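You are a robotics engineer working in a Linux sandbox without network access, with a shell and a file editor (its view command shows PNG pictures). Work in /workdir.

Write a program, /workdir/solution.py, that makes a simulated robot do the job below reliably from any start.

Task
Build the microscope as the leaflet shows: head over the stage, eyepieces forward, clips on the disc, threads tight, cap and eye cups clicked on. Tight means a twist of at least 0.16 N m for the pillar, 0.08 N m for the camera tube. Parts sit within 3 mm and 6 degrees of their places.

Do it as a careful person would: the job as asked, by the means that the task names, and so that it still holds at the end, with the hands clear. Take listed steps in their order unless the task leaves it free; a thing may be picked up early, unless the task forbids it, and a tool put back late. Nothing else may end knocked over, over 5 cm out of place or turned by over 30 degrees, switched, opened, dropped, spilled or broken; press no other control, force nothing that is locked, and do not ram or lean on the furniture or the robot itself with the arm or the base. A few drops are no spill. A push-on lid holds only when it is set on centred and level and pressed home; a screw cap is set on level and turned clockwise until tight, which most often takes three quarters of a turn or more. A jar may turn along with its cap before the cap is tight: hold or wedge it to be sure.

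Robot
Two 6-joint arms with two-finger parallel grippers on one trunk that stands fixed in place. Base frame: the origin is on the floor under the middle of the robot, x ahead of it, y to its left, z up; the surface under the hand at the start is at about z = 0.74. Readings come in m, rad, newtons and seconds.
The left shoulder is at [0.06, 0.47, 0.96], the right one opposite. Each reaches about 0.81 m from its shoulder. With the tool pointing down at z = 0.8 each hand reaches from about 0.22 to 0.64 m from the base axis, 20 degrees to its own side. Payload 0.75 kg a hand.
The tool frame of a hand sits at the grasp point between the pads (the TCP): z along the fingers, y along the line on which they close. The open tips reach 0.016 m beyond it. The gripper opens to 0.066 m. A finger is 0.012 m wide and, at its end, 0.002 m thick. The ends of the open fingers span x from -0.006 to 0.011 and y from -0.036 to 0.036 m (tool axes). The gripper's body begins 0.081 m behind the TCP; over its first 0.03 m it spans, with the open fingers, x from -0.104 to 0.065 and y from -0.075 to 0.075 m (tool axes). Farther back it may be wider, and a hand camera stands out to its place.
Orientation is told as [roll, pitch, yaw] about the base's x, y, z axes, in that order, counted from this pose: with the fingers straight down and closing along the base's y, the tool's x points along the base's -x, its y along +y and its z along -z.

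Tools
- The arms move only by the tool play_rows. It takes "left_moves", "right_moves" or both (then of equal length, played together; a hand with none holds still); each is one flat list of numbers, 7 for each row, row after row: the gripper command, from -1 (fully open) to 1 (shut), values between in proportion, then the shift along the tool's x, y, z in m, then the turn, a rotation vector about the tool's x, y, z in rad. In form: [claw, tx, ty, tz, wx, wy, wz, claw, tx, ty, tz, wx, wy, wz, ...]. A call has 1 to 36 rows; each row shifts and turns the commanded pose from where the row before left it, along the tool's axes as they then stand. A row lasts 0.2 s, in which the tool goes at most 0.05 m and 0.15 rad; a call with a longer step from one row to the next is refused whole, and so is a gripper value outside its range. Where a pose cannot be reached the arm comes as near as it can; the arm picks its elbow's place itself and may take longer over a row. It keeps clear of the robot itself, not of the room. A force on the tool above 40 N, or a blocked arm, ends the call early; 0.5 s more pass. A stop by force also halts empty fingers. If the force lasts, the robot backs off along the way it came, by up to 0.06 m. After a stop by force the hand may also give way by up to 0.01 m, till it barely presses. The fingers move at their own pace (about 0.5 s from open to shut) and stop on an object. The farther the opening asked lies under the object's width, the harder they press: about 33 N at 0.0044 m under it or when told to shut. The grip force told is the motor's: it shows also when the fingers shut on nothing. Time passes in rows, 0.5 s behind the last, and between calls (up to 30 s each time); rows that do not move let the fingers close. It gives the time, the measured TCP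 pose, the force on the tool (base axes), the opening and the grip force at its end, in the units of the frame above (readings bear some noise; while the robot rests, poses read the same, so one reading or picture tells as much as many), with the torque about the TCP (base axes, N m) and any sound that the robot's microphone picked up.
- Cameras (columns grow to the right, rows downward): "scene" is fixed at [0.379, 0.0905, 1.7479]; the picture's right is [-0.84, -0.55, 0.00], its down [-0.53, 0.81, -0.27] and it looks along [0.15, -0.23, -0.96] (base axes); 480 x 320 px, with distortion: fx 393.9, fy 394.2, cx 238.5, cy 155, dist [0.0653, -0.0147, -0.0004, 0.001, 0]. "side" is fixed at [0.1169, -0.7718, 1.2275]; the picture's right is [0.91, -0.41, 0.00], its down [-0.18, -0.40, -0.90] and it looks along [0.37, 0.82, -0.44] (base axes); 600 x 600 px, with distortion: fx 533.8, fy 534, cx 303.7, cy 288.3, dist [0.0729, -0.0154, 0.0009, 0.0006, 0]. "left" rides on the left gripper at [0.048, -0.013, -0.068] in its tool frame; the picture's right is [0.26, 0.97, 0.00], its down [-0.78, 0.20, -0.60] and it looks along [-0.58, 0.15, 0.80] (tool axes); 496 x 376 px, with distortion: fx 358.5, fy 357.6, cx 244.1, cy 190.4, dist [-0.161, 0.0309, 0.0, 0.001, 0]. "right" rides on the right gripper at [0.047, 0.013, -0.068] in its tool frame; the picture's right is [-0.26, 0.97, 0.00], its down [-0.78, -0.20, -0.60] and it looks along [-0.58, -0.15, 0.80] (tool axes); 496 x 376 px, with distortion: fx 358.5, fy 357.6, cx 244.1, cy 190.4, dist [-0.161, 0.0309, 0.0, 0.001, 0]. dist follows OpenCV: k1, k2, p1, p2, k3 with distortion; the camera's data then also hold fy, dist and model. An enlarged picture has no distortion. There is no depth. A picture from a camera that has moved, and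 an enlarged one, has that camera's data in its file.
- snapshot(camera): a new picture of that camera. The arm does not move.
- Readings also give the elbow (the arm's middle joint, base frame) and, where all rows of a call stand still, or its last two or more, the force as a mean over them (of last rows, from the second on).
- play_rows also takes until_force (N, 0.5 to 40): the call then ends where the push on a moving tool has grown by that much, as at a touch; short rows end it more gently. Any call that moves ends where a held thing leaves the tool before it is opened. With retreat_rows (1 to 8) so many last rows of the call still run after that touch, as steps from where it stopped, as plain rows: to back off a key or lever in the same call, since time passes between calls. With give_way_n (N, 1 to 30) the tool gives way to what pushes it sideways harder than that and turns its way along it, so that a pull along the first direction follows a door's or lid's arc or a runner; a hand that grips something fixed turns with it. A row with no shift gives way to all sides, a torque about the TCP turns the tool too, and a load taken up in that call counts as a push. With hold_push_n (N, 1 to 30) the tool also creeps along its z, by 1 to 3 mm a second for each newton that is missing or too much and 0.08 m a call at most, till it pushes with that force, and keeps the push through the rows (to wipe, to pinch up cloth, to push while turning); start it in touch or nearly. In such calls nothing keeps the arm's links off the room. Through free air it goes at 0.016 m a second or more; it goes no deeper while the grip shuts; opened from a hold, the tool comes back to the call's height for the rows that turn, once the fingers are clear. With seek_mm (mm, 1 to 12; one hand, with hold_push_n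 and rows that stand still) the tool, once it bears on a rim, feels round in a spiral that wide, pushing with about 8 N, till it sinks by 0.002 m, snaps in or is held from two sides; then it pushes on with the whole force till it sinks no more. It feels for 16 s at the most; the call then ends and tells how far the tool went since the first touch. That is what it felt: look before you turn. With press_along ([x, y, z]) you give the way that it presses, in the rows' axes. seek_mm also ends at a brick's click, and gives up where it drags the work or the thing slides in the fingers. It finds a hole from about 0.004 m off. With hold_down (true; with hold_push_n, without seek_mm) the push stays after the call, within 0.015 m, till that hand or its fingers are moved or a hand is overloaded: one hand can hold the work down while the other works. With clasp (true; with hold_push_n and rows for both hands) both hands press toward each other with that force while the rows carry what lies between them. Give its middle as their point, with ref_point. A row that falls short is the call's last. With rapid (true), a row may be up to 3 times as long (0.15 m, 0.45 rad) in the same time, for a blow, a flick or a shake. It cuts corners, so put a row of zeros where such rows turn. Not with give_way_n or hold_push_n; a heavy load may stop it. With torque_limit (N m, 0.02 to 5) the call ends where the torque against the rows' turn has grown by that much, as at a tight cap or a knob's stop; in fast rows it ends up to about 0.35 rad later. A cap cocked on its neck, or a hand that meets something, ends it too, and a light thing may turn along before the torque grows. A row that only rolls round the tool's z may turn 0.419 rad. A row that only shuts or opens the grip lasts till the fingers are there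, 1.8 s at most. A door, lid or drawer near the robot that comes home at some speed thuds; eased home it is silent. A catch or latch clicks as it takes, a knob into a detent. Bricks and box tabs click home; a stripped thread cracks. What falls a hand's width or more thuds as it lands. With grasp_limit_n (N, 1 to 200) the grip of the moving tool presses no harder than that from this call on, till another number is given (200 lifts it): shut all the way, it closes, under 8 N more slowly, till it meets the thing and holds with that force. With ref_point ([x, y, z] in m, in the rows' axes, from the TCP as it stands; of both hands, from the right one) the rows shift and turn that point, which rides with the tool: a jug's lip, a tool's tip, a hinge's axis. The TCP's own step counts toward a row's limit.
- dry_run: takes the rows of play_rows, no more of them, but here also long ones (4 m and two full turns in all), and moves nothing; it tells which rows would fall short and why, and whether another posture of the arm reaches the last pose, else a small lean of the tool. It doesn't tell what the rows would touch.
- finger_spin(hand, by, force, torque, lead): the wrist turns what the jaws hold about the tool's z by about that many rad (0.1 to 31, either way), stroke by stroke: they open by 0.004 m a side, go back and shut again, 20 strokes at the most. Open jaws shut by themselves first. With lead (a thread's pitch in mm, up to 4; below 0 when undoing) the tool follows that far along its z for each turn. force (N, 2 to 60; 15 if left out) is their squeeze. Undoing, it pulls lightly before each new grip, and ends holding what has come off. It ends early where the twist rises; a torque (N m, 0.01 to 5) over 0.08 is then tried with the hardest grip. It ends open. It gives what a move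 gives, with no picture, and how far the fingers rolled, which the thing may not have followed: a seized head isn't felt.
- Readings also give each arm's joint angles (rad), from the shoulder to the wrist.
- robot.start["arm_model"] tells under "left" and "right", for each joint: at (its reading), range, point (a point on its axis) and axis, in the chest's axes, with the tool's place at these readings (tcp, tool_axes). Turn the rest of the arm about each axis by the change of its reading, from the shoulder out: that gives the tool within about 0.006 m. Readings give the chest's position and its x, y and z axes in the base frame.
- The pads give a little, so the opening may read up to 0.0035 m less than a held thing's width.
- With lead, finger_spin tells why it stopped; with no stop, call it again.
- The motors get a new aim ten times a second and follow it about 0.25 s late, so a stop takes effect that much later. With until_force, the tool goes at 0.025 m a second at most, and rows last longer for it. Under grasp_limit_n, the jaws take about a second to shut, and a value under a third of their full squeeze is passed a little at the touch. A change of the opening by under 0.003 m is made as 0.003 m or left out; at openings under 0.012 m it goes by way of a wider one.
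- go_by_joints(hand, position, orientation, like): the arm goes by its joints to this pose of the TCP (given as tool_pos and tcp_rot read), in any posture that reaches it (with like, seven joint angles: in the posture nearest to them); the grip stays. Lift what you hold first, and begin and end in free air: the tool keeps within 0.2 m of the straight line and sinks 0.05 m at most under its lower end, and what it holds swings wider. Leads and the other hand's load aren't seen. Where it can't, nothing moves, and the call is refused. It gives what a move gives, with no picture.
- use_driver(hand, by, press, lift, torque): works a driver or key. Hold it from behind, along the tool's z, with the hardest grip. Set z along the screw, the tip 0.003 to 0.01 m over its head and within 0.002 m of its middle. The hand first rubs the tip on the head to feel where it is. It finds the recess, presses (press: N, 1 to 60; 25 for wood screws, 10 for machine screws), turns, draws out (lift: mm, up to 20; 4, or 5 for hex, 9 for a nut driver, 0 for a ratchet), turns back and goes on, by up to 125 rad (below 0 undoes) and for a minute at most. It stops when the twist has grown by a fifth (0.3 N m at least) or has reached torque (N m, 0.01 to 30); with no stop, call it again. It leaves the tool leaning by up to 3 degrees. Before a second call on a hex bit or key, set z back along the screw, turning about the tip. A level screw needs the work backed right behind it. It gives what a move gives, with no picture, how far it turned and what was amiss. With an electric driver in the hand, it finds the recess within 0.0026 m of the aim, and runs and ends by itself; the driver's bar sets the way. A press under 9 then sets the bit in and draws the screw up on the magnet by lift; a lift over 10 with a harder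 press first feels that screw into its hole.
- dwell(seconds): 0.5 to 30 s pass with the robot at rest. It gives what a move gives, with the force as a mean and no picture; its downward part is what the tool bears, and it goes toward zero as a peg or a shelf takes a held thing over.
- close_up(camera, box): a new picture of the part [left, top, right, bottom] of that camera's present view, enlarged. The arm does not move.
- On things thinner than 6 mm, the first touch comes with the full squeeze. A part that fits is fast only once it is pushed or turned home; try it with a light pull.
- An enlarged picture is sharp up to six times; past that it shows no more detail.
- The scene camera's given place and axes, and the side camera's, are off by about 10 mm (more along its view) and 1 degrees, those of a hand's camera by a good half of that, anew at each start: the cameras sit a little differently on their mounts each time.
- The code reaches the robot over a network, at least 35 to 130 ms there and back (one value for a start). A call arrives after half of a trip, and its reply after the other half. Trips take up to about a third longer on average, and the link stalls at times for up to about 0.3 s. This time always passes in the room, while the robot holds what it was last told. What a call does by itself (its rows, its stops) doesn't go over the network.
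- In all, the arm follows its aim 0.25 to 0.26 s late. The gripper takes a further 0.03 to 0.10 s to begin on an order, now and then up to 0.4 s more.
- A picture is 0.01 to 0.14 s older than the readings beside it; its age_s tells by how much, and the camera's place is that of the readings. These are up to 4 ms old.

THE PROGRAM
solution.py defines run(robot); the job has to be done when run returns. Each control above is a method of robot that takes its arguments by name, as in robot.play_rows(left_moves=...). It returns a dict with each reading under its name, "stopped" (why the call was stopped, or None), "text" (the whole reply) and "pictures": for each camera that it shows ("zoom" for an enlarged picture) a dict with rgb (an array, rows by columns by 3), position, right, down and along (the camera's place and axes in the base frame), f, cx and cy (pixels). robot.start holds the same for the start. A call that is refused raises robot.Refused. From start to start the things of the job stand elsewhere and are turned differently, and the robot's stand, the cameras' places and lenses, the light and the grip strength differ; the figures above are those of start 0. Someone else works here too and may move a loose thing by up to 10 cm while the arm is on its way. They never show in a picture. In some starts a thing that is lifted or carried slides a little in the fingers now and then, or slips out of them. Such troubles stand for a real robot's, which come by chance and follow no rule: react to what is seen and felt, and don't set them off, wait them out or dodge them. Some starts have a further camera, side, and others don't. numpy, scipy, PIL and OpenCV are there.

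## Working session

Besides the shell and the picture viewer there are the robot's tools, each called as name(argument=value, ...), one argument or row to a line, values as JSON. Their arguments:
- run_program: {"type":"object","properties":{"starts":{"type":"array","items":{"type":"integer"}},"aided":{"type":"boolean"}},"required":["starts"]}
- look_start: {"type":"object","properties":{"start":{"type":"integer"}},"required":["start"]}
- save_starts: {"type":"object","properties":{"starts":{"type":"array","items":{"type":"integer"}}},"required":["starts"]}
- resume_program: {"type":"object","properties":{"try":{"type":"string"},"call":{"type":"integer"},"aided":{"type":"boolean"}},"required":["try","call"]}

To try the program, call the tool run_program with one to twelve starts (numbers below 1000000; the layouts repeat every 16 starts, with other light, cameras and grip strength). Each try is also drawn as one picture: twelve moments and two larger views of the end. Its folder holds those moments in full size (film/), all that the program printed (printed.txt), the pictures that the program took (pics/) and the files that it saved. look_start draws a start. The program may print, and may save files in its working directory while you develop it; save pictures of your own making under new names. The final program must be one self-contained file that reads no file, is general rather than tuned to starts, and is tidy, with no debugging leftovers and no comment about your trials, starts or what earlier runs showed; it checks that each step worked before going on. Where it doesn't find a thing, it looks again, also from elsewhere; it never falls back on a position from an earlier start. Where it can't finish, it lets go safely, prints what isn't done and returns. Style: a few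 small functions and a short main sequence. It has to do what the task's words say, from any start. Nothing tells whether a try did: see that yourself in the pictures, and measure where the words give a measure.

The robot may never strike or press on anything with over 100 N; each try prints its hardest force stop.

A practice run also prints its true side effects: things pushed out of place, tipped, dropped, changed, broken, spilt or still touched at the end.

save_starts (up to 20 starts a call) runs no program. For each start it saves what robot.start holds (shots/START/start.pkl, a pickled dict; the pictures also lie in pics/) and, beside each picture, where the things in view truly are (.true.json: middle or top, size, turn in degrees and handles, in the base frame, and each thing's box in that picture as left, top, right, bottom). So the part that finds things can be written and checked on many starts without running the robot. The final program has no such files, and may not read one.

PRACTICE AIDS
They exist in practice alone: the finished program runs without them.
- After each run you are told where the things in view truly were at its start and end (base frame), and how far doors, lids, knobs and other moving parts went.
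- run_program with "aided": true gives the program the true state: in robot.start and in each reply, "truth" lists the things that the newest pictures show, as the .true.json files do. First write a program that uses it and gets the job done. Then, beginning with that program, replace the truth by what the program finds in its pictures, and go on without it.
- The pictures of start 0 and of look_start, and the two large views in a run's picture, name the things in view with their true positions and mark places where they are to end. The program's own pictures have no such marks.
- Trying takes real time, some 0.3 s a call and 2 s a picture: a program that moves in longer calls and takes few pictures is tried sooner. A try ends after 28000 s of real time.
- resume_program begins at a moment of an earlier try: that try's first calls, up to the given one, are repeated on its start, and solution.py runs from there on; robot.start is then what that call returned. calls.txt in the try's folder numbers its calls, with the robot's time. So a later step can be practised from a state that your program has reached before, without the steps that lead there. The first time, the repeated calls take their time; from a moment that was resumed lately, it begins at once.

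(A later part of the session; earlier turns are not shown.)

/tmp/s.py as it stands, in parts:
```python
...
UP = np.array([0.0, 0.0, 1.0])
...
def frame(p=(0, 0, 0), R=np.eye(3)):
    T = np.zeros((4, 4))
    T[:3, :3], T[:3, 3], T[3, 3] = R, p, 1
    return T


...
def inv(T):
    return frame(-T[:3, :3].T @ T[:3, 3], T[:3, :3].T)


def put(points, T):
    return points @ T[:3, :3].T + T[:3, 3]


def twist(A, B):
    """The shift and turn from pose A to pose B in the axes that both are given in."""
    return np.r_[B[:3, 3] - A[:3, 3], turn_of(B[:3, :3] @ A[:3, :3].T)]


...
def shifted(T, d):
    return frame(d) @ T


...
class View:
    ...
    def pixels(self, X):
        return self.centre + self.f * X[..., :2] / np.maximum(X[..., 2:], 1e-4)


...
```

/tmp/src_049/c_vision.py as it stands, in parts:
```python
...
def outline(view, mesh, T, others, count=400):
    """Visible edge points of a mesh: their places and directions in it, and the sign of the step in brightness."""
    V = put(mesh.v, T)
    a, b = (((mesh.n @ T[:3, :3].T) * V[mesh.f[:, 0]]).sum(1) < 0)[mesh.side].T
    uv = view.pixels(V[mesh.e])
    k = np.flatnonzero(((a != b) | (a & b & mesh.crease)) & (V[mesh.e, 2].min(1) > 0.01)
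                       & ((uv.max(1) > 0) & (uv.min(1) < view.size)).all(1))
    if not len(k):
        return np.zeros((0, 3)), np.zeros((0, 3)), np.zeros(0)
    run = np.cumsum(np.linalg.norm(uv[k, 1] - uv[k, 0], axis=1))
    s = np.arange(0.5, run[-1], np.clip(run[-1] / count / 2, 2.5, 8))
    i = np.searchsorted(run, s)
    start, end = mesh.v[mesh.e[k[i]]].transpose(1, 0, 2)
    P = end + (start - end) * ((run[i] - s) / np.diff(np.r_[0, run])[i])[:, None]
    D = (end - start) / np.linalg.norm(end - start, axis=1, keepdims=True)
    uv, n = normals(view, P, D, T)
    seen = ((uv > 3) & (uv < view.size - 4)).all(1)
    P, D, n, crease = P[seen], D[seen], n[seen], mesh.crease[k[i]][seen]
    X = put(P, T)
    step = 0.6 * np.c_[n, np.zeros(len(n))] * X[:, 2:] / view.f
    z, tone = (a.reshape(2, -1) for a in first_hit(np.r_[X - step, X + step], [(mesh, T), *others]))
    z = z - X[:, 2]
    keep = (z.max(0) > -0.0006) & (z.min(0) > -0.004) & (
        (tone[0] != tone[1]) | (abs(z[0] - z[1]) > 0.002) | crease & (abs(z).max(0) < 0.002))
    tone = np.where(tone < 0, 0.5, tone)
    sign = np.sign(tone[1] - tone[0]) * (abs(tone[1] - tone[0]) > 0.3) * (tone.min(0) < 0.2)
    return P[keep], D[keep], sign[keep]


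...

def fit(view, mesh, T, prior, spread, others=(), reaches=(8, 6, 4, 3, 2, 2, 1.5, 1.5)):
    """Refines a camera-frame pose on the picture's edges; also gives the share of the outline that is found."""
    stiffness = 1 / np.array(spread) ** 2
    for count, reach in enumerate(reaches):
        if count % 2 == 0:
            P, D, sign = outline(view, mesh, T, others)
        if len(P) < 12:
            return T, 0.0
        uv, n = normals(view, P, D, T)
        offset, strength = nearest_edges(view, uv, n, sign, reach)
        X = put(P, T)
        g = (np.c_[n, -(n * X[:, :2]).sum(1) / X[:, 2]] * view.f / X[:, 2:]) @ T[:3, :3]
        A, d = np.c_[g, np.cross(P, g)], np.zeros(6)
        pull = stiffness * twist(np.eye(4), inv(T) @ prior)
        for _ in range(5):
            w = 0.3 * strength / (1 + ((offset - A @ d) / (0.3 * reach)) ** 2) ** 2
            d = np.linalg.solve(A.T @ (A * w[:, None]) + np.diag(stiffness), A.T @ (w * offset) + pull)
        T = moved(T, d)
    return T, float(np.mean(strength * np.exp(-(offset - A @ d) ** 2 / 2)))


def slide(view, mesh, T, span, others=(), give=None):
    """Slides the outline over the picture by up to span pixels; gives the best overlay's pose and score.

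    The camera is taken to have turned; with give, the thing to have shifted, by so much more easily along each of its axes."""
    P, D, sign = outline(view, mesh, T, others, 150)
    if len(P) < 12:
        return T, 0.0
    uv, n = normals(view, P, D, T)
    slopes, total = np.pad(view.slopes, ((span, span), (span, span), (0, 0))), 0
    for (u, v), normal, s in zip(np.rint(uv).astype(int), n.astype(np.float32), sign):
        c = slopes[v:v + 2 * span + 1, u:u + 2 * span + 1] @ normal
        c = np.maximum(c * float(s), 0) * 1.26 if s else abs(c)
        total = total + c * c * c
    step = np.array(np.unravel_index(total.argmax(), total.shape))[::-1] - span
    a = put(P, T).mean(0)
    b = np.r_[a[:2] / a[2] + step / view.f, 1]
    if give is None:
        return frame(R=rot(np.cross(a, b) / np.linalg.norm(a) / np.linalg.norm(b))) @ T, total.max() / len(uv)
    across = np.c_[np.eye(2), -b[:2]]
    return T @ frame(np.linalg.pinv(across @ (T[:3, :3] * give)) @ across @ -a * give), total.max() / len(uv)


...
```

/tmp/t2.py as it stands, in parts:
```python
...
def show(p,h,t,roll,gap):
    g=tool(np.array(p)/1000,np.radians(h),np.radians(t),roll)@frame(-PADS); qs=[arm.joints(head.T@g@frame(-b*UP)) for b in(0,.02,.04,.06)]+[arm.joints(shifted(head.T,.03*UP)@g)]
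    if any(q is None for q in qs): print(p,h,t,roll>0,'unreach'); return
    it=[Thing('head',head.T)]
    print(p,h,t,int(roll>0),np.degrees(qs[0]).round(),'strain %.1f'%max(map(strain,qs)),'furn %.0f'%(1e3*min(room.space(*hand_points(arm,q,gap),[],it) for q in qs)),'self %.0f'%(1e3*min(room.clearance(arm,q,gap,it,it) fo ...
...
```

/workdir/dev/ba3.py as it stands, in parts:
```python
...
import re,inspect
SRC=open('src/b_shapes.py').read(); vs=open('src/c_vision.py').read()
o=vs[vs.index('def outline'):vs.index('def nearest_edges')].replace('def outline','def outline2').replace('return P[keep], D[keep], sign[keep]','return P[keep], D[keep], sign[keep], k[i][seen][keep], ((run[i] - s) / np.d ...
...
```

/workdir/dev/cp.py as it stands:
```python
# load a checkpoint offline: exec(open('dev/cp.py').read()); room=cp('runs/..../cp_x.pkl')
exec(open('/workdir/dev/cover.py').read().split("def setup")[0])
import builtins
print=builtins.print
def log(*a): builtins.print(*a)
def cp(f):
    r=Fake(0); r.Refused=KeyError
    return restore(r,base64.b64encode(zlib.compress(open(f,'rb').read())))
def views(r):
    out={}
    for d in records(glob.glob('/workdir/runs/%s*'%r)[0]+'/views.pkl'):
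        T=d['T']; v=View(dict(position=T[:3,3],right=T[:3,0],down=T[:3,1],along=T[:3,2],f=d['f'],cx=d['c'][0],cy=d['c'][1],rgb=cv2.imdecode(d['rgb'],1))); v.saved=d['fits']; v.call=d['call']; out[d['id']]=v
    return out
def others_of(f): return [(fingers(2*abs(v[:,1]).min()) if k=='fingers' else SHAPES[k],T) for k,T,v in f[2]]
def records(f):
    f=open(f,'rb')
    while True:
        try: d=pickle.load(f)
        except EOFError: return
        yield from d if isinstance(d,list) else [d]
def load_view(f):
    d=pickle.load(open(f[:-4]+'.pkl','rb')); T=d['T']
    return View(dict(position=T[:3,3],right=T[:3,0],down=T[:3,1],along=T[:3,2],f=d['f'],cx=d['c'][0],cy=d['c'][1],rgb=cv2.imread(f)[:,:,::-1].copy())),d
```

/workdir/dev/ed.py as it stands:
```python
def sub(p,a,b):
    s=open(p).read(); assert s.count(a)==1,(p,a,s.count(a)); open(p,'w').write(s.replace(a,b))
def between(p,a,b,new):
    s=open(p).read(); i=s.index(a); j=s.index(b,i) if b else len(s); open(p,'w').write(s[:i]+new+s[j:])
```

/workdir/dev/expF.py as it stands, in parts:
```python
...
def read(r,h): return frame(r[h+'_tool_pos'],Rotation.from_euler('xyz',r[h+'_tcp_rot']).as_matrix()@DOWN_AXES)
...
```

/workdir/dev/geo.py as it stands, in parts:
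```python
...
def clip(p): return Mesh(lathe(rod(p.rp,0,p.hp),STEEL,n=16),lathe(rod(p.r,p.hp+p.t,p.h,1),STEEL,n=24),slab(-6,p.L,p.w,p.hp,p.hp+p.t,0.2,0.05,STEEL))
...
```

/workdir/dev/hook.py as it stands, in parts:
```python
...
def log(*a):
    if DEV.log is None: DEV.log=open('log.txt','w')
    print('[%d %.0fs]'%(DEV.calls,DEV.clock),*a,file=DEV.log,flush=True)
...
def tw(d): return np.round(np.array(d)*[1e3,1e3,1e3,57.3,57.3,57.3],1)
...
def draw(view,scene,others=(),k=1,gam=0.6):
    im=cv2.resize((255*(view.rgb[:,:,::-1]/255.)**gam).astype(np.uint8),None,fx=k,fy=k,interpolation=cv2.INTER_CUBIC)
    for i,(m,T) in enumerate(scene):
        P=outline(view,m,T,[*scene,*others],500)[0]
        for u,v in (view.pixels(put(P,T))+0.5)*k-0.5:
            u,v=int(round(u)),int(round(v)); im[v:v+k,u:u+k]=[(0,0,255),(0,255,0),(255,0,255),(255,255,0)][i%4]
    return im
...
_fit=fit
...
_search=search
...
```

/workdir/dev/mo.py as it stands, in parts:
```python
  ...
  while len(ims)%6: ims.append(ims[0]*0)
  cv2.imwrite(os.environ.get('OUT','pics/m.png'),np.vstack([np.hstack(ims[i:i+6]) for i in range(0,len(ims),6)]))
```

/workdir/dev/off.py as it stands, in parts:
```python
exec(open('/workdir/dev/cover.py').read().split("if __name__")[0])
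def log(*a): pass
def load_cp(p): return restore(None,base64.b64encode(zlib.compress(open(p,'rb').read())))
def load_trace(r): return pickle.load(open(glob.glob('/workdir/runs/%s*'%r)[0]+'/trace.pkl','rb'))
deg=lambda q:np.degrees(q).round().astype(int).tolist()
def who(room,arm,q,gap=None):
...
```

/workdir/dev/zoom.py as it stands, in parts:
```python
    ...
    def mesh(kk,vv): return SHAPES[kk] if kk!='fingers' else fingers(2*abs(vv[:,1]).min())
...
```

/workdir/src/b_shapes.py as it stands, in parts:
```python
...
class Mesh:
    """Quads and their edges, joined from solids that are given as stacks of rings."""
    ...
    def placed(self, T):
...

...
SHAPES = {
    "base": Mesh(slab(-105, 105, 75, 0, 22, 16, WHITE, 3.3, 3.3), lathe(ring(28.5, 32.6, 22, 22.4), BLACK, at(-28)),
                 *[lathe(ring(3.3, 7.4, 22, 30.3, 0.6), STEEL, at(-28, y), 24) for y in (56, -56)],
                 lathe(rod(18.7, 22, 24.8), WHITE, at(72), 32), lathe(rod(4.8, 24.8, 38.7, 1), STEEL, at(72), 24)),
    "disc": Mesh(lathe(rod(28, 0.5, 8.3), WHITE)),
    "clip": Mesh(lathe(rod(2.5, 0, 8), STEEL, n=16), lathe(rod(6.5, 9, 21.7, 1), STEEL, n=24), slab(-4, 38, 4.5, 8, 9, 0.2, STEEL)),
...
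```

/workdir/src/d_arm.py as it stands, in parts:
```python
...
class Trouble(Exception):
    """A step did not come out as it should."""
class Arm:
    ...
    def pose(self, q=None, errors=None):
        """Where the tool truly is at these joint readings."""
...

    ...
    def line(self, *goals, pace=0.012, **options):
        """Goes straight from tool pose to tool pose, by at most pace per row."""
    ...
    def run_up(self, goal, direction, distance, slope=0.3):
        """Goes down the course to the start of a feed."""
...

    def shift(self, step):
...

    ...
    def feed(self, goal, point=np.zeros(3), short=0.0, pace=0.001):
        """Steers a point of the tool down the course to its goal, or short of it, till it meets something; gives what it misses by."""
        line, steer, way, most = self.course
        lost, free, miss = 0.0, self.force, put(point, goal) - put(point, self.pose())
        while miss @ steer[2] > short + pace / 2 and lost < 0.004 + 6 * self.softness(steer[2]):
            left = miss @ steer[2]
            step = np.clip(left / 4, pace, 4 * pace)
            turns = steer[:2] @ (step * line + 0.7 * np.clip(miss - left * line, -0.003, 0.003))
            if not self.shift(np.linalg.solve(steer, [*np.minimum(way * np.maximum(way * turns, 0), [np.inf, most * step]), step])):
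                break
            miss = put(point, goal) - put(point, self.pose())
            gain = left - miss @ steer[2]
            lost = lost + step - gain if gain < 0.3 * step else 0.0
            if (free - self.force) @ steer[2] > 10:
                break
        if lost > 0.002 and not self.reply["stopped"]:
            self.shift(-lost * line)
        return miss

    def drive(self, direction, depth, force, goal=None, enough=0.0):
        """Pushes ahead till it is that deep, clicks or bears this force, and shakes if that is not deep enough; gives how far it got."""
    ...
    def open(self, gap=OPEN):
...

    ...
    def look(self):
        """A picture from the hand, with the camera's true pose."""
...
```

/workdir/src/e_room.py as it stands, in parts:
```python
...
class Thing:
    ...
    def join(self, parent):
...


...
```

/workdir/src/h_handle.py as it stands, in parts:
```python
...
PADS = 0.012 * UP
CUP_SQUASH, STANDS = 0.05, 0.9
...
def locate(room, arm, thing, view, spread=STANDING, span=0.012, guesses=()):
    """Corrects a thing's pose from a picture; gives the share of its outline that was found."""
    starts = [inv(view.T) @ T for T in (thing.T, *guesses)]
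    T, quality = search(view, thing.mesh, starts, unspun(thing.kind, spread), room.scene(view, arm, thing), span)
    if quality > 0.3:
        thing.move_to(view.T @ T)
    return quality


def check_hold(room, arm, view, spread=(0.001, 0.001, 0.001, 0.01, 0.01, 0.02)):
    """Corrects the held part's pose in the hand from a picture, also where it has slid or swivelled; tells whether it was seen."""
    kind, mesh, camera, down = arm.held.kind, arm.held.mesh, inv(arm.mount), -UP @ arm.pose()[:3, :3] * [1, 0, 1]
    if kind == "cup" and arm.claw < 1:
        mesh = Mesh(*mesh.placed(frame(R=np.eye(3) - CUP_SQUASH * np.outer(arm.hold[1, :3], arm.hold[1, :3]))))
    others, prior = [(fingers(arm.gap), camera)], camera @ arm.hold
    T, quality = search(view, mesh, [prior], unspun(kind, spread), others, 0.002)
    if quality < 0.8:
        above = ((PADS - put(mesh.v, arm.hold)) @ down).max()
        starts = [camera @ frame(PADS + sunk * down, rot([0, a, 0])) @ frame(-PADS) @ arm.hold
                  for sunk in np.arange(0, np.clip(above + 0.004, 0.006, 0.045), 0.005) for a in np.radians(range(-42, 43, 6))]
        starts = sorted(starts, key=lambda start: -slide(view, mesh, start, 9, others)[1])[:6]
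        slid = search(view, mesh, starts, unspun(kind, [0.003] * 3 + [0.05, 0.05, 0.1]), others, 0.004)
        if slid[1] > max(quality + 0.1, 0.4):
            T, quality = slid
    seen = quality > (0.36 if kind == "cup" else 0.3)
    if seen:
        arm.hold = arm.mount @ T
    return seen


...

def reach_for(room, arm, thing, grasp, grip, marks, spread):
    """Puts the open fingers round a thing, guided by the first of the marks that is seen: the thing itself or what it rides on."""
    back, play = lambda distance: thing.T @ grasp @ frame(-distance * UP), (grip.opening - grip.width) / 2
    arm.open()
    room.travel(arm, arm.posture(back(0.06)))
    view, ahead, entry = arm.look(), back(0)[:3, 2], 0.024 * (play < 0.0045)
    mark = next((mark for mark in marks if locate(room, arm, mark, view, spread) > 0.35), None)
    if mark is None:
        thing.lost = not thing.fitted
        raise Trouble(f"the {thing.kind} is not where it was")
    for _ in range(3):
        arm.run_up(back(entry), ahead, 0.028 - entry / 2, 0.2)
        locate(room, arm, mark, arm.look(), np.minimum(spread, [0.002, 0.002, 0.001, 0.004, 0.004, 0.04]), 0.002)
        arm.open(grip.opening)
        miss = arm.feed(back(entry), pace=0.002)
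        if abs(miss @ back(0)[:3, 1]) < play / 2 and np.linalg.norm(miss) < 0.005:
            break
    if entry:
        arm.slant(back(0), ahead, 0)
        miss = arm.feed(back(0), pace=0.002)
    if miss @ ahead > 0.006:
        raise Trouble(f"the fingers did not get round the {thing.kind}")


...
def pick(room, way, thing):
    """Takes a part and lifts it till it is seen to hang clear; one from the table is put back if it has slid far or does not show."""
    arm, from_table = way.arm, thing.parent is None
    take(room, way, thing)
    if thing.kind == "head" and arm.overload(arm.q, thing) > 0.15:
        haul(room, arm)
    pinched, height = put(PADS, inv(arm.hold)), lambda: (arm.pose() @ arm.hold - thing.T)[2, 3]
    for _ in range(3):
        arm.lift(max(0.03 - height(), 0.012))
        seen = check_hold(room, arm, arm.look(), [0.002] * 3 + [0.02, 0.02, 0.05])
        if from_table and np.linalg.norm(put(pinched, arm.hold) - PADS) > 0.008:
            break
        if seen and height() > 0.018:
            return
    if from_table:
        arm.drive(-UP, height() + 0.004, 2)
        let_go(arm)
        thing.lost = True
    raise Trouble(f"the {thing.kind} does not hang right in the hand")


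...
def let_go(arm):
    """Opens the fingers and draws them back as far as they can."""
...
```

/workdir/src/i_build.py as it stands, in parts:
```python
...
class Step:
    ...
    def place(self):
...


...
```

```bash
cd /workdir; python - <<'P'
exec(open('dev/ed.py').read())
sub('src/d_arm.py','''            left = miss @ steer[2]
            step = np.clip(left / 4, pace, 4 * pace)
            turns = steer[:2] @ (step * line + 0.7 * np.clip(miss - left * line, -0.003, 0.003))
            if not self.shift(np.linalg.solve(steer, [*np.minimum(way * np.maximum(way * turns, 0), [np.inf, most * step]), step])):
                break
''','''            left = miss @ steer[2]
            step, aside = np.clip(left / 4, pace, 4 * pace), miss - left * line
            wanted = step * line + 0.7 * aside / max(1, np.linalg.norm(aside) / 0.0035)
            turns = np.minimum(way * np.maximum(way * (steer[:2] @ wanted), 0), [np.inf, most * step])
            if not self.shift(wanted + np.clip(np.linalg.solve(steer, [*turns, step]) - wanted, -0.0025, 0.0025)):
                break
''')
sub('src/h_handle.py','''    pinched, height = put(PADS, inv(arm.hold)), lambda: (arm.pose() @ arm.hold - thing.T)[2, 3]
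''','''    pinched, lowest = put(PADS, inv(arm.hold)), lambda T: put(thing.mesh.v, T)[:, 2].min()
    height = lambda: lowest(arm.pose() @ arm.hold) - lowest(thing.T)
''')
sub('src/h_handle.py','''        arm.drive(-UP, height() + 0.004, 2)
        let_go(arm)
''','''        arm.line(shifted(arm.pose(), min(0, 0.003 - height()) * UP), pace=0.005)
        arm.drive(-UP, 0.007, 2)
        let_go(arm)
''')
sub('src/h_handle.py','''    mark = next((mark for mark in marks if locate(room, arm, mark, view, spread) > 0.35), None)
    if mark is None:
        thing.lost = not thing.fitted
        raise Trouble(f"the {thing.kind} is not where it was")
    for _ in range(3):
        arm.run_up(back(entry), ahead, 0.028 - entry / 2, 0.2)
        locate(room, arm, mark, arm.look(), np.minimum(spread, [0.002, 0.002, 0.001, 0.004, 0.004, 0.04]), 0.002)
''','''    mark = next((mark for mark in marks if locate(room, arm, mark, view, spread) > 0.35), None)
    if mark is None:
        raise gone(thing)
    for _ in range(3):
        arm.run_up(back(entry), ahead, 0.028 - entry / 2, 0.2)
        if locate(room, arm, mark, arm.look(), np.minimum(spread, [0.002, 0.002, 0.001, 0.004, 0.004, 0.04]), 0.002) < 0.25 and not thing.fitted:
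            raise gone(thing)
''')
sub('src/h_handle.py','''def reach_for(room''','''def gone(thing):
    """Notes that a thing was not seen at its place."""
    thing.lost = not thing.fitted
    return Trouble(f"the {thing.kind} is not where it was")


def reach_for(room''')
sub('src/c_vision.py','''    """Visible edge points of a mesh: their places and directions in it, and the sign of the step in brightness."""''',
'''    """Visible edge points of a mesh: their places and directions in it, the sign of the step in brightness, and how plainly they should show."""''')
sub('src/c_vision.py','return np.zeros((0, 3)), np.zeros((0, 3)), np.zeros(0)','return np.zeros((0, 3)), np.zeros((0, 3)), np.zeros(0), np.zeros(0)')
sub('src/c_vision.py','return P[keep], D[keep], sign[keep]','return P[keep], D[keep], sign[keep], np.where(tone.max(0) < 0.2, 0.3, 1)[keep]')
sub('src/c_vision.py','P, D, sign = outline(view, mesh, T, others)\n','P, D, sign, plain = outline(view, mesh, T, others)\n')
sub('src/c_vision.py','return T, float(np.mean(strength * np.exp(-(offset - A @ d) ** 2 / 2)))','return T, float(np.average(strength * np.exp(-(offset - A @ d) ** 2 / 2), weights=plain))')
sub('src/c_vision.py','P, D, sign = outline(view, mesh, T, others, 150)','P, D, sign, _ = outline(view, mesh, T, others, 150)')
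P
grep -n "outline(" src/*.py dev/hook.py | cut -c1-140
cat > /tmp/q.py <<'P'
import sys; R=sys.argv[1:]; sys.argv=sys.argv[:1]
exec(open('/workdir/dev/cp.py').read())
import collections,re
for r in R:
    V=views(r); S=collections.defaultdict(list); log_=open(glob.glob('runs/%s*'%r)[0]+'/log.txt').read()
    holds={int(m.group(1)):float(m.group(2)) for m in re.finditer(r'hold cup v(\d+) q.*gap ([\d.]+)',log_)}
    for i,v in V.items():
        for k,f in v.saved.items():
            if k not in('cup','eyepiece','cap','collar','head','camera') or (k=='head' and i%3): continue
            m=SHAPES[k]; o=others_of(f)
            if k=='cup' and i in holds and holds[i]<34:
                y=(inv(f[0])@o[-1][1])[:3,1]; m=Mesh(*m.placed(frame(R=np.eye(3)-CUP_SQUASH*np.outer(y,y))))
            T,q=_fit(v,m,f[0],f[3],f[4],o,(2,2,1.5,1.5))
            S[k+('H' if k=='cup' and i in holds else '')].append((round(f[1],2),round(q,2)))
    print(r,' '.join('%s %.2f>%.2f(min %.2f>%.2f)'%(k,*np.median(s,0),*np.min(s,0)) for k,s in S.items()))
    print('    cupH',' '.join('%.2f>%.2f'%s for s in S['cupH']))
P
python /tmp/q.py 053_start48 053_start49 053_start52 053_start55
```

```text
src/c_vision.py:59:def outline(view, mesh, T, others, count=400):
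src/c_vision.py:108:            P, D, sign, plain = outline(view, mesh, T, others)
src/c_vision.py:128:    P, D, sign, _ = outline(view, mesh, T, others, 150)
src/g_survey.py:164:    shown, whole = (sum(len(outline(view, thing.mesh, inv(view.T) @ thing.T, room.scene(view, arm, thing)[first:])[0]) f
src/h_handle.py:344:    return put(outline(view, thing.mesh, inv(view.T) @ thing.T, room.scene(view, arm, thing), 2000)[0], thing.T)
dev/hook.py:40:        P=outline(view,m,T,[*scene,*others],500)[0]
053_start48 collar 0.81>0.83(min 0.78>0.79) cap 0.88>0.92(min 0.86>0.90) head 0.69>0.70(min 0.57>0.60) camera 0.83>0.83(min 0.79>0.79) eyepiece 0.66>0.67(min 0.47>0.42) cup 0.73>0.79(min 0.01>0.01) cupH 0.60>0.63(min 0.04>0.03)
    cupH 0.04>0.03 0.04>0.03 0.04>0.03 0.74>0.73 0.75>0.74 0.61>0.63 0.58>0.60 0.60>0.64 0.60>0.63 0.68>0.72 0.60>0.66 0.55>0.61
053_start49 collar 0.60>0.66(min 0.41>0.47) cap 0.72>0.72(min 0.45>0.50) head 0.56>0.57(min 0.49>0.50) camera 0.70>0.70(min 0.65>0.65) eyepiece 0.48>0.55(min 0.34>0.34) cup 0.47>0.24(min 0.08>0.02) cupH 0.37>0.43(min 0.28>0.33)
    cupH 0.42>0.51 0.42>0.50 0.41>0.50 0.35>0.38 0.37>0.41 0.34>0.40 0.30>0.34 0.38>0.45 0.32>0.35 0.42>0.54 0.37>0.47 0.28>0.33 0.39>0.53 0.35>0.38 0.36>0.39 0.36>0.39 0.44>0.47 0.44>0.50
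053_start52 collar 0.76>0.79(min 0.70>0.71) cap 0.81>0.86(min 0.79>0.83) head 0.60>0.62(min 0.51>0.46) camera 0.74>0.74(min 0.65>0.65) eyepiece 0.52>0.59(min 0.40>0.42) cup 0.61>0.67(min 0.56>0.64) cupH 0.48>0.53(min 0.14>0.11)
    cupH 0.54>0.61 0.48>0.57 0.45>0.53 0.21>0.16 0.17>0.13 0.14>0.11 0.52>0.60 0.50>0.56 0.51>0.53 0.49>0.49
053_start55 collar 0.76>0.82(min 0.72>0.72) cap 0.82>0.87(min 0.79>0.83) head 0.67>0.67(min 0.57>0.61) camera 0.82>0.82(min 0.81>0.81) eyepiece 0.59>0.66(min 0.46>0.43) cup 0.69>0.76(min 0.63>0.68) cupH 0.39>0.35(min 0.07>0.06)
    cupH 0.25>0.18 0.20>0.17 0.18>0.14 0.63>0.71 0.59>0.67 0.60>0.63 0.26>0.17 0.10>0.08 0.07>0.06 0.56>0.65 0.55>0.64 0.51>0.53
```

```bash
cd /workdir; cat > /tmp/z.py <<'P'
import sys; R=sys.argv[1:]; sys.argv=sys.argv[:1]
exec(open('/workdir/dev/cp.py').read())
V=views(R[0]); ims=[]
for i in map(int,R[2:]):
    v=V[i]; f=v.saved[R[1]]; m=SHAPES[R[1]]; o=others_of(f)
    for T,q in((f[0],f[1]),_search(v,m,[f[0]],[.004]*3+[.1,.1,1e-4],o,.002)):
        im=draw(v,[(m,T)],o,4,.5); c=(4*v.pixels(put(m.middle,T))).astype(int); im=np.pad(im,((300,300),(300,300),(0,0)))[c[1]+20:c[1]+580,c[0]+20:c[0]+580].copy()
        cv2.putText(im,'%d q%.2f %s'%(i,q,tw(twist(f[0],T))),(5,15),0,.5,(0,255,255),1); ims.append(cv2.resize(im,(400,400),interpolation=cv2.INTER_AREA))
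ims+=[ims[0]*0]*(-len(ims)%4)
cv2.imwrite('pics/m.png',np.vstack([np.hstack(ims[k:k+4]) for k in range(0,len(ims),4)]))
P
python /tmp/z.py 053_start49 cup 177 185 194 189
```

```text
(no output)
```

View /workdir/pics/m.png

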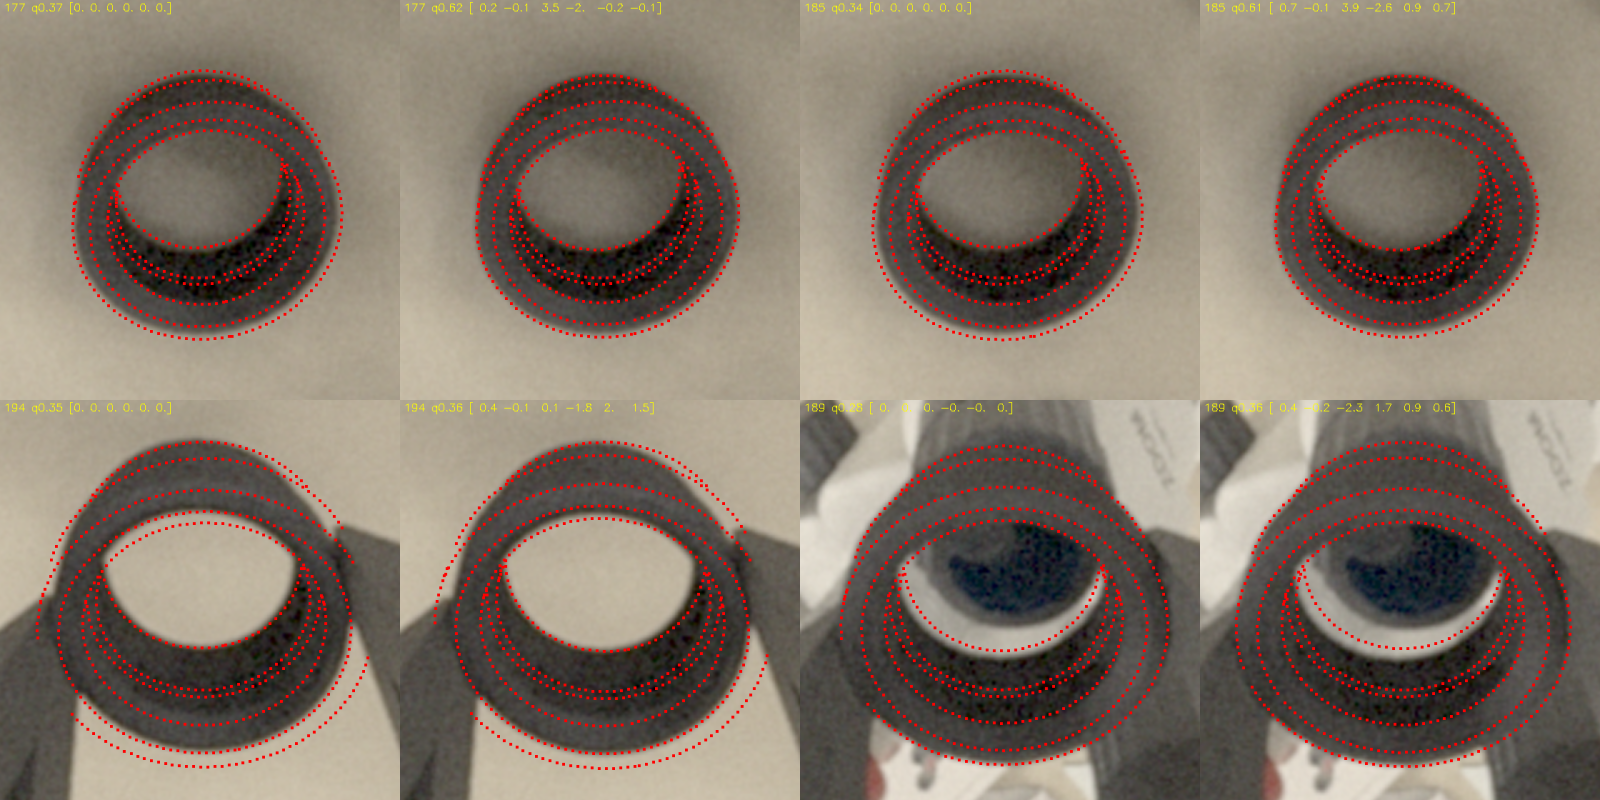

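```bash
cd /workdir; cat > /tmp/q2.py <<'P'
import sys; R=sys.argv[1:]; sys.argv=sys.argv[:1]
exec(open('/workdir/dev/cp.py').read())
import collections,re
K=0
def nearest_edges(view, uv, n, sign, reach):
    s = np.arange(-np.ceil(reach) - 1, np.ceil(reach) + 1.01, 0.5)
    lines = [uv[:, None] + s[:, None] * n[:, None] + side * n[:, None, ::-1] * [-1, 1] for side in (-1.5, 0, 1.5)]
    values = sum(cv2.remap(view.image, m.astype(np.float32), None, cv2.INTER_LINEAR, borderMode=cv2.BORDER_REPLICATE) for m in lines) / 3
    s, g = s[1:-1], values[:, 2:] - values[:, :-2]
    e = np.linalg.norm(g, axis=2) / 1.73 * (g.sum(2) * sign[:, None] >= 0)
    light = e * (values[:, 1:-1].mean(2) / 160) ** K
    mid = light[:, 1:-1]
    score = ((mid >= light[:, :-2]) & (mid > light[:, 2:])) * np.sqrt(e[:,1:-1]) * np.exp(-0.5 * (s[1:-1] / (0.6 * reach)) ** 2)
    i, j = np.arange(len(e)), score.argmax(1) + 1
    a, b, c = light[i, j - 1], light[i, j], light[i, j + 1]
    offset = np.clip(s[j] + 0.25 * (a - c) / np.minimum(a - 2 * b + c, -1e-6), -reach - 1, reach + 1)
    b=e[i,j]
    return offset, (score.max(1) > 0) * b * b / (b * b + 16)
for r in R:
    V=views(r); log_=open(glob.glob('runs/%s*'%r)[0]+'/log.txt').read()
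    holds={int(m.group(1)):float(m.group(2)) for m in re.finditer(r'hold cup v(\d+) q.*gap ([\d.]+)',log_)}
    S=collections.defaultdict(list)
    for i,v in V.items():
        for k,f in v.saved.items():
            if k not in SHAPES or f[1]<.27 or len(S[k])>7 and k!='cup' or v.size[0]>600: continue
            m=SHAPES[k]; o=others_of(f)
            if k=='cup' and i in holds and holds[i]<34:
                y=(inv(f[0])@o[-1][1])[:3,1]; m=Mesh(*m.placed(frame(R=np.eye(3)-CUP_SQUASH*np.outer(y,y))))
            row=[]
            for K in (0,1,2,3.4): row.append(_fit(v,m,f[0],f[3],f[4],o,(3,2,1.5,1.5))[1])
            S[k+('H' if k=='cup' and i in holds else '')].append(row)
    print(r[4:],' '.join('%s %s'%(k[:4],'/'.join('%d'%(100*x) for x in np.mean(s,0))) for k,s in S.items() if s))
P
(python /tmp/q2.py 053_start48 053_start49 053_start52 053_start55 > /tmp/a.txt &) ; python /tmp/q2.py 053_start51 053_start53 053_start54 051_start37; sleep 8; cat /tmp/a.txt
```

```text
start51 base 84/82/80/76 disc 88/88/87/87 clip 78/77/75/70 pill 60/60/59/58 coll 85/85/84/83 arm 74/74/72/69 cap 88/89/88/86 head 67/66/65/61 tube 75/76/75/74 came 79/79/79/77 eyep 59/60/61/60 cup 74/76/77/76 cupH 55/60/63/65
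start53 base 85/83/80/77 disc 89/89/89/89 clip 74/73/71/68 pill 69/68/67/65 coll 79/80/79/78 arm 69/68/67/64 cap 88/89/87/84 head 64/63/62/59 tube 77/78/77/75 came 80/80/80/78 eyep 62/63/64/63 cup 76/77/78/77 cupH 67/71/73/73
start54 base 84/82/80/76 disc 84/84/83/83 clip 79/76/73/68 pill 68/68/67/66 coll 79/80/79/79 arm 73/72/70/67 cap 86/86/86/84 head 67/66/64/62 tube 71/71/71/69 came 78/78/77/76 eyep 58/60/60/60 cup 74/75/76/76 cupH 59/62/64/64
start37 base 79/78/76/72 disc 84/84/85/84 clip 66/66/64/62 pill 59/58/56/55 coll 72/72/72/72 arm 71/71/69/65 cap 84/85/84/81 head 65/64/63/60 tube 72/73/72/71 came 77/77/77/77 eyep 54/57/59/59 cup 71/74/75/76 cupH 51/55/57/58
start48 base 86/85/82/78 disc 88/88/87/86 clip 78/77/75/71 pill 64/62/61/59 coll 83/83/83/81 arm 74/73/70/67 cap 92/92/91/88 head 72/71/68/64 tube 80/80/79/77 came 83/83/82/80 eyep 72/73/73/72 cup 78/79/80/79 cupH 66/71/74/75
start49 base 78/78/76/72 disc 81/81/80/79 clip 60/59/57/54 pill 59/59/57/55 coll 65/70/73/73 arm 50/51/51/49 cap 69/78/83/83 head 56/57/57/55 tube 62/65/65/64 came 69/73/74/74 eyep 51/53/53/53 cup 31/33/33/34 cupH 43/47/48/47
start52 base 81/80/78/75 disc 82/82/82/81 clip 75/74/72/68 pill 62/61/60/59 coll 79/79/79/77 arm 68/68/67/64 cap 86/88/88/86 head 65/64/63/60 tube 71/72/73/71 came 73/74/74/74 eyep 57/58/59/59 cup 68/71/72/72 cupH 55/61/64/66
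start55 base 83/82/80/76 disc 82/82/82/81 clip 77/76/74/71 pill 67/67/67/67 coll 81/81/80/79 arm 74/73/72/69 cap 87/87/86/83 head 64/63/61/59 tube 78/79/79/78 came 82/83/82/81 eyep 62/64/64/64 cup 75/77/78/78 cupH 63/67/68/69
```

```bash
cd /workdir; sed -i 's|light = e \* (values\[:, 1:-1\].mean(2) / 160) \*\* K|light = e * (values[:, 1:-1].mean(2) / 160) ** (K * abs(sign[:, None]))|' /tmp/q2.py; (python /tmp/q2.py 053_start48 053_start49 > /tmp/a.txt &) ; python /tmp/q2.py 053_start51 051_start37; sleep 4; cat /tmp/a.txt; sed -i 's/\[.004\]\*3+\[.1,.1,1e-4\]/[.008]*3+[.15,.15,1e-4]/' /tmp/z.py; grep -n "make_out\|LOOKED" runs/053_start49/log.txt | sed -n 3,8p | cut -c1-150; python - <<'P'
import sys; sys.argv=sys.argv[:1]
exec(open('/workdir/dev/cp.py').read())
V=views('053_start49'); print([(i,v.call,round(v.saved['cup'][1],2)) for i,v in V.items() if i>202 and 'cup' in v.saved])
P
```

```text
start51 base 84/82/80/77 disc 88/88/87/86 clip 78/77/76/75 pill 60/60/60/60 coll 85/85/84/82 arm 74/74/73/71 cap 88/89/89/89 head 67/66/65/62 tube 75/75/75/75 came 79/79/79/79 eyep 59/60/60/60 cup 74/77/78/78 cupH 55/61/64/67
start37 base 79/79/77/74 disc 84/84/83/82 clip 66/65/64/63 pill 59/59/58/58 coll 72/72/72/71 arm 71/71/70/68 cap 84/84/84/84 head 65/64/63/60 tube 72/71/71/71 came 77/77/77/77 eyep 54/57/58/59 cup 71/75/77/77 cupH 51/55/58/60
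start48 base 86/85/83/80 disc 88/87/87/86 clip 78/77/76/76 pill 64/63/63/63 coll 83/83/82/81 arm 74/73/72/70 cap 92/92/92/91 head 72/71/69/66 tube 80/80/80/80 came 83/83/83/83 eyep 72/72/73/73 cup 78/80/81/81 cupH 66/72/76/78
start49 base 78/78/76/73 disc 81/81/80/80 clip 60/58/57/56 pill 59/58/58/57 coll 65/67/68/69 arm 50/52/52/51 cap 69/78/82/85 head 56/57/56/55 tube 62/63/63/63 came 69/69/69/69 eyep 51/52/53/54 cup 31/33/34/35 cupH 43/48/50/51
498:[1575 2349s]  make_out [ 434.1 -232.7  748.4] [-0.  0. -1.] -> q0.55 [ 437.4 -232.7  744. ] [ 0.06 -0.   -1.  ]
499:[1577 2349s] LOOKED cup  [ 437.4 -232.7  744. ] axis [ 0.06 -0.   -1.  ] cpu 10 
513:[1624 2430s]  make_out [ 539.6 -272.   757.6] [ 0.85 -0.49  0.21] -> q0.26 [ 573.9 -311.8  760.2] [-0.03 -0.92  0.38]
514:[1628 2450s]  make_out [ 385.2 -214.2  757.6] [-0.83  0.51  0.21] -> q0.37 [ 389.  -215.9  747.6] [-0.8   0.56  0.21]
515:[1632 2468s]  make_out [ 488.2 -262.8  748.4] [ 0. -0.  1.] -> q0.08 [ 484.  -297.2  760.7] [-0.23 -0.93 -0.28]
516:[1637 2493s]  make_out [ 383.7 -212.5  758.2] [-0.81  0.59  0.  ] -> q0.40 [ 390.9 -215.2  751.6] [-0.81  0.55  0.2 ]
[(203, 1624, 0.47), (204, 1624, 0.08), (205, 1628, 0.48), (206, 1628, 0.47), (207, 1632, 0.14), (208, 1632, 0.15), (209, 1637, 0.59), (210, 1637, 0.49), (211, 1652, 0.48), (212, 1652, 0.48), (213, 1659, 0.42), (214, 1659, 0.5), (215, 1663, 0.36), (216, 1663, 0.33), (217, 1671, 0.6), (218, 1671, 0.42), (219, 1686, 0.59), (220, 1686, 0.49), (221, 1692, 0.6), (222, 1692, 0.56), (223, 1696, 0.5), (224, 1696, 0.43), (225, 1702, 0.62), (226, 1702, 0.46)]
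```

```bash
cd /workdir; python - <<'P'
exec(open('dev/ed.py').read())
between('src/c_vision.py','def nearest_edges','def fit(','''def nearest_edges(view, uv, n, sign, reach):
    """The offset along each normal to the best picture edge nearby, and that edge's weight; light bleeds into what is black."""
    s = np.arange(-np.ceil(reach) - 1, np.ceil(reach) + 1.01, 0.5)
    lines = [uv[:, None] + s[:, None] * n[:, None] + side * n[:, None, ::-1] * [-1, 1] for side in (-1.5, 0, 1.5)]
    values = sum(cv2.remap(view.image, m.astype(np.float32), None, cv2.INTER_LINEAR, borderMode=cv2.BORDER_REPLICATE) for m in lines) / 3
    s, g = s[1:-1], values[:, 2:] - values[:, :-2]
    e = np.linalg.norm(g, axis=2) / 1.73 * (g.sum(2) * sign[:, None] >= 0)
    true = e * (values[:, 1:-1].mean(2) / 160) ** (1.5 * abs(sign[:, None]))
    mid = true[:, 1:-1]
    score = ((mid >= true[:, :-2]) & (mid > true[:, 2:])) * np.sqrt(e[:, 1:-1]) * np.exp(-0.5 * (s[1:-1] / (0.6 * reach)) ** 2)
    i, j = np.arange(len(e)), score.argmax(1) + 1
    a, b, c = true[i, j - 1], true[i, j], true[i, j + 1]
    offset = np.clip(s[j] + 0.25 * (a - c) / np.minimum(a - 2 * b + c, -1e-6), -reach - 1, reach + 1)
    return offset, (score.max(1) > 0) * e[i, j] ** 2 / (e[i, j] ** 2 + 16)


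''')
sub('src/h_handle.py','''    seen = quality > (0.36 if kind == "cup" else 0.3)
    if seen:
        arm.hold = arm.mount @ T
    return seen
''','''    if quality > 0.3:
        arm.hold = arm.mount @ T
    return quality > 0.3
''')
P
cat dev/mo.py; ls dev
```

```text
# offline make_out on saved views: python dev/mo.py run kinds...
exec(open('/workdir/dev/cp.py').read())
import os
def cases(run,kinds):
    d=glob.glob('/workdir/runs/%s*'%run)[0]; L=open(d+'/log.txt').read().split('\n'); V=None; ck=None
    for i,l in enumerate(L):
        if 'CHECKPOINT' in l: ck=l.split()[3]
        if 'LOOKFOR' in l: kind=l.split()[3]; prev=int(l[1:].split()[0]); first=True
        if ' make_out' in l and '] ' in l[:16]:
            c=int(l[1:].split()[0]); a=[np.array(x.split(),float) for x in re.findall(r'\[([^\]s]*)\]',l)]
            if kind in kinds and first:
                V=V or views(run); vs=[v for v in V.values() if prev<v.call<=c and kind in v.saved][:2]
                tr=next((x for x in L[i:] if 'LOOKED' in x),''); yield d+'/cp_%s.pkl'%ck,kind,a[0],a[1],vs,'%s c%d %s'%(run[-2:],c,tr[tr.find('TRUE'):] if 'TRUE' in tr else '')
            prev=c; first=False
def lying(thing,mid,axis):
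    z=np.array(axis,float); z/=np.linalg.norm(z); y=np.cross(z,UP) if abs(z[2])<.99 else np.array([0,1.,0]); y/=np.linalg.norm(y); x=np.cross(y,z); R=np.c_[x,y,z]
    return frame(np.array(mid)/1000-R@thing.mesh.middle,R)
if __name__=='__main__':
  ims=[]
  for run in sys.argv[1].split(','):
    for f,kind,mid,axis,vs,tag in cases(run,sys.argv[2:]):
        if len(vs)<2: continue
        room=cp(f); t=min(room.all(kind),key=lambda t:np.linalg.norm(t.T[:2,3]-mid[:2]/1000)-t.lost); t.T=lying(t,mid,axis); it=iter(vs); go_and_look=lambda *a:next(it)
        for a in room.arms: a.gap=OPEN; a.held=None
        log=lambda *a:0; t0=time.time(); q,T=make_out(room,t); print(kind,'q%.2f'%q,mm(put(t.mesh.middle,T)),T[:3,2],'tilt %.0f'%np.degrees(np.arccos(T[2,2])),tag,'%.0fs'%(time.time()-t0),flush=True)
        for v in vs:
            U=inv(v.T)@T; im=draw(v,[(t.mesh,U)],k=2,gam=.8); u,w=(2*v.pixels(put(t.mesh.middle,U))).astype(int); u=np.clip(u,125,866); w=np.clip(w,125,624)
            im=im[w-125:w+125,u-125:u+125].copy(); cv2.putText(im,tag[:8]+' %.2f'%q,(3,12),0,.45,(0,255,255),1); ims.append(im)
  while len(ims)%6: ims.append(ims[0]*0)
  cv2.imwrite(os.environ.get('OUT','pics/m.png'),np.vstack([np.hstack(ims[i:i+6]) for i in range(0,len(ims),6)]))
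ba.py
ba1.py
ba2.py
ba3.py
cover.py
cp.py
draw.py
drv.py
dry.py
dry.sh
ed.py
err.pkl
err1.py
err2.py
ev.sh
expB.py
expC.py
expD.py
expE.py
expF.py
fall.py
fing.py
fric.py
geo.py
holds.py
hook.py
kin.py
lagplot.py
lg.sh
lib.py
m1.py
m10.py
m11.py
m12.py
m13.py
m14.py
m15.py
m2.py
m3.py
m4.py
m5.py
m6.py
m7.py
m8.py
m9.py
mg.py
mh.py
mk.sh
mo.py
mont.py
moves.py
off.py
params.json
plot.py
ref.py
ru.py
sets.pkl
sets2.pkl
sv.py
t.py
tr.py
truth.py
util.py
vis.py
zoom.py
```

```bash
cd /workdir; sed -i 's/prev=c; first=False/prev=c; first=bool(os.environ.get("ALL"))/' dev/mo.py; (OUT=pics/m2.png timeout 500 python dev/mo.py 052_start44,052_start45,052_start46,052_start47 cap collar camera eyepiece cup > /tmp/a.txt 2>&1 &); ALL=1 timeout 500 python dev/mo.py 053_start49 cup; sleep 20; cat /tmp/a.txt
```

```text
cup q0.75 [ 436.8 -232.6  745.1] [ 0.03  0.   -1.  ] tilt 178 49 c1575  9s
cup q0.10 [ 567.7 -305.4  759.2] [-0.01 -0.42  0.91] tilt 25 49 c1624 TRUE [ 388. -206.  757.] tilt 78 8s
cup q0.65 [ 387.9 -215.4  751.1] [-0.8   0.56  0.22] tilt 78 49 c1628 TRUE [ 388. -206.  757.] tilt 78 8s
cup q0.08 [ 489.2 -289.8  759.9] [ 0.34 -0.64 -0.69] tilt 133 49 c1632 TRUE [ 388. -206.  757.] tilt 78 8s
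cup q0.58 [ 387.5 -214.9  754.4] [-0.8   0.57  0.19] tilt 79 49 c1637 TRUE [ 388. -206.  757.] tilt 78 9s
cup q0.63 [ 388.8 -214.6  752.7] [-0.8   0.56  0.22] tilt 77 49 c1652 TRUE [ 388. -206.  757.] tilt 78 8s
cup q0.36 [697.3 201.6 748.2] [1.   0.   0.04] tilt 88 49 c1659 TRUE [ 388. -206.  757.] tilt 78 8s
cup q0.29 [186.   96.1 756.7] [ 0.98 -0.   -0.18] tilt 100 49 c1663 TRUE [ 388. -206.  757.] tilt 78 7s
cup q0.64 [ 386.8 -214.5  753.4] [-0.8   0.57  0.21] tilt 78 49 c1671 TRUE [ 388. -206.  757.] tilt 78 8s
cup q0.61 [ 386.7 -214.2  754.6] [-0.81  0.55  0.23] tilt 77 49 c1686 TRUE [ 388. -206.  757.] tilt 78 8s
cup q0.33 [184.5 102.8 760.2] [-0.98  0.    0.22] tilt 77 49 c1692 TRUE [ 388. -206.  757.] tilt 78 7s
cup q0.28 [687.7 201.6 752.5] [0.71 0.05 0.7 ] tilt 45 49 c1696 TRUE [ 388. -206.  757.] tilt 78 8s
cup q0.53 [ 386.2 -215.3  753.4] [-0.81  0.57  0.16] tilt 81 49 c1702 TRUE [ 388. -206.  757.] tilt 78 8s
cap q0.75 [302.4  -6.9 754.7] [ 0.69 -0.72  0.01] tilt 90 44 c120 TRUE [293.  -7. 753.] tilt 90 7s
camera q0.76 [ 652.5 -211.5  758.4] [-0.57 -0.82 -0.  ] tilt 90 44 c435 TRUE [ 641. -211.  760.] tilt 90 7s
collar q0.85 [282.5 -47.8 747.1] [0.02 0.02 1.  ] tilt 2 44 c510 TRUE [272. -48. 747.] tilt 0 6s
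cup q0.76 [ 430.2 -186.   746.7] [-0.    0.02 -1.  ] tilt 179 44 c725 TRUE [ 420. -186.  748.] tilt 180 9s
eyepiece q0.29 [368.3 -52.1 773.8] [0.03 0.85 0.52] tilt 59 44 c814 TRUE [ 347. -136.  765.] tilt 0 11s
eyepiece q0.39 [634.2 223.5 760.1] [-0.72  0.   -0.7 ] tilt 134 44 c844 TRUE [ 347. -136.  765.] tilt 0 7s
collar q0.54 [287.1 -59.7 755.4] [-0.71  0.06  0.7 ] tilt 46 45 c105 TRUE [307. -38. 759.] tilt 133 6s
eyepiece q0.49 [398.6  30.1 752. ] [-0.7   0.71  0.01] tilt 89 45 c190 TRUE [419.  51. 755.] tilt 90 10s
cap q0.19 [ 613.7 -343.   752. ] [ 0.01 -0.8  -0.6 ] tilt 127 45 c407 TRUE [ 206. -200.  748.] tilt 0 5s
cap q0.45 [602.9 199.3 754.9] [ 0.01 -0.71  0.7 ] tilt 46 45 c425 TRUE [ 206. -200.  748.] tilt 0 5s
cup q0.82 [ 238.7 -134.6  754.8] [0.15 0.96 0.23] tilt 77 45 c483 TRUE [ 258. -114.  758.] tilt 77 8s
cup q0.82 [ 238.6 -134.4  755.1] [0.15 0.96 0.22] tilt 77 45 c495 TRUE [ 258. -114.  758.] tilt 77 7s
cup q0.81 [ 239.  -134.3  754.1] [0.15 0.96 0.22] tilt 77 45 c507 TRUE [ 258. -114.  758.] tilt 77 7s
cup q0.82 [ 238.5 -134.8  754.8] [0.14 0.97 0.22] tilt 77 45 c519 TRUE [ 258. -114.  758.] tilt 77 8s
cup q0.79 [ 238.8 -134.7  755.7] [0.15 0.96 0.22] tilt 77 45 c531 TRUE [ 258. -114.  758.] tilt 77 8s
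cup q0.79 [ 239.1 -134.7  754.4] [0.15 0.96 0.22] tilt 77 45 c543 TRUE [ 258. -114.  758.] tilt 77 8s
```

```bash
cd /workdir; cat dev/sv.py; ls -d runs/*/ | tr '\n' ' ' | cut -c1-1500
```

```text
# offline survey test: python dev/sv.py runprefix...
exec(open('/workdir/dev/off.py').read())
import builtins
def load_view(f):
    d=pickle.load(open(f[:-4]+'.pkl','rb')); T=d['T']
    v=View(dict(position=T[:3,3],right=T[:3,0],down=T[:3,1],along=T[:3,2],f=d['f'],cx=d['c'][0],cy=d['c'][1],rgb=cv2.imread(f)[:,:,::-1].copy())); return v,d
def report(room,d):
    tr=[true_pose(t) for t in d['truth']]; B=next(T for k,T in tr if k=='base'); A=B@inv(room.one('base').T); out=[]
    for t in room.things:
        c=[T for k,T in tr if k==t.kind]
        if c and not t.fitted:
            e=min((twist(A@t.T,T) for T in c),key=lambda e:np.linalg.norm(e[:3])); out.append('%s %.1f%s'%(t.kind[:3],1000*np.linalg.norm(e[:2]),'' if t.kind in ROUND else '/%.0f'%np.degrees(e[5])))
    return ' '.join(out)
if __name__=='__main__':
  for r in sys.argv[1:]:
   for dd in sorted(glob.glob('/workdir/runs/%s*'%r)):
    f=sorted(glob.glob(dd+'/o*.png'))[0]; room=Room(Fake(0)); H=[]
    def overview(room):
        v,d=load_view(f); v.T[2,3]+=room.scene_error-d.get('err',0); return v
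    def print(*a): H.append('%s %s'%(a[1][:3],a[2][1:]))
    t=time.time()
    try: survey(room)
    except Trouble as e: H.append(str(e))
    builtins.print(dd[-7:],'dz %.0f'%(1000*room.scene_error),'%.0fs'%(time.time()-t),' '.join(H),'\n   ',report(room,load_view(f)[1]),flush=True)
runs/002_start4/ runs/003_start4/ runs/004_start20/ runs/005_start4/ runs/006_start13/ runs/006_start4/ runs/007_start10/ runs/007_start13/ runs/007_start4/ runs/008_start3/ runs/009_start4/ runs/010_start4/ runs/011_start4/ runs/012_start4/ runs/013_start4/ runs/014_start4/ runs/015_start4/ runs/016_start4/ runs/017_start4/ runs/018_start4/ runs/019_start4/ runs/020_start4/ runs/021_start4/ runs/022_start12/ runs/023_start4/ runs/024_start4/ runs/025_start4/ runs/026_start4/ runs/027_start4/ runs/028_start4/ runs/029_start4/ runs/030_start4/ runs/031_start4/ runs/032_start4/ runs/033_start4/ runs/034_start0/ runs/034_start13/ runs/034_start5/ runs/035_start0/ runs/036_start0/ runs/036_start13/ runs/036_start5/ runs/037_start0/ runs/037_start13/ runs/037_start5/ runs/038_start13/ runs/039_start13/ runs/040_start13/ runs/041_start13/ runs/042_start13/ runs/043_start13/ runs/044_start13/ runs/045_start13/ runs/046_start13/ runs/047_start13/ runs/048_start13/ runs/049_start16/ runs/049_start17/ runs/049_start18/ runs/049_start19/ runs/049_start20/ runs/049_start21/ runs/049_start22/ runs/049_start23/ runs/049_start24/ runs/049_start25/ runs/049_start26/ runs/049_start31/ runs/050_start0/ runs/051_start32/ runs/051_start33/ runs/051_start34/ runs/051_start35/ runs/051_start36/ runs/051_start37/ runs/051_start38/ runs/051_start39/ runs/051_start40/ runs/051_start41/ runs/051_start42/ runs/051_start43/ runs/052_start44/ runs/052_start45/ runs/052_start46/ runs/052_start47/ runs/053
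```

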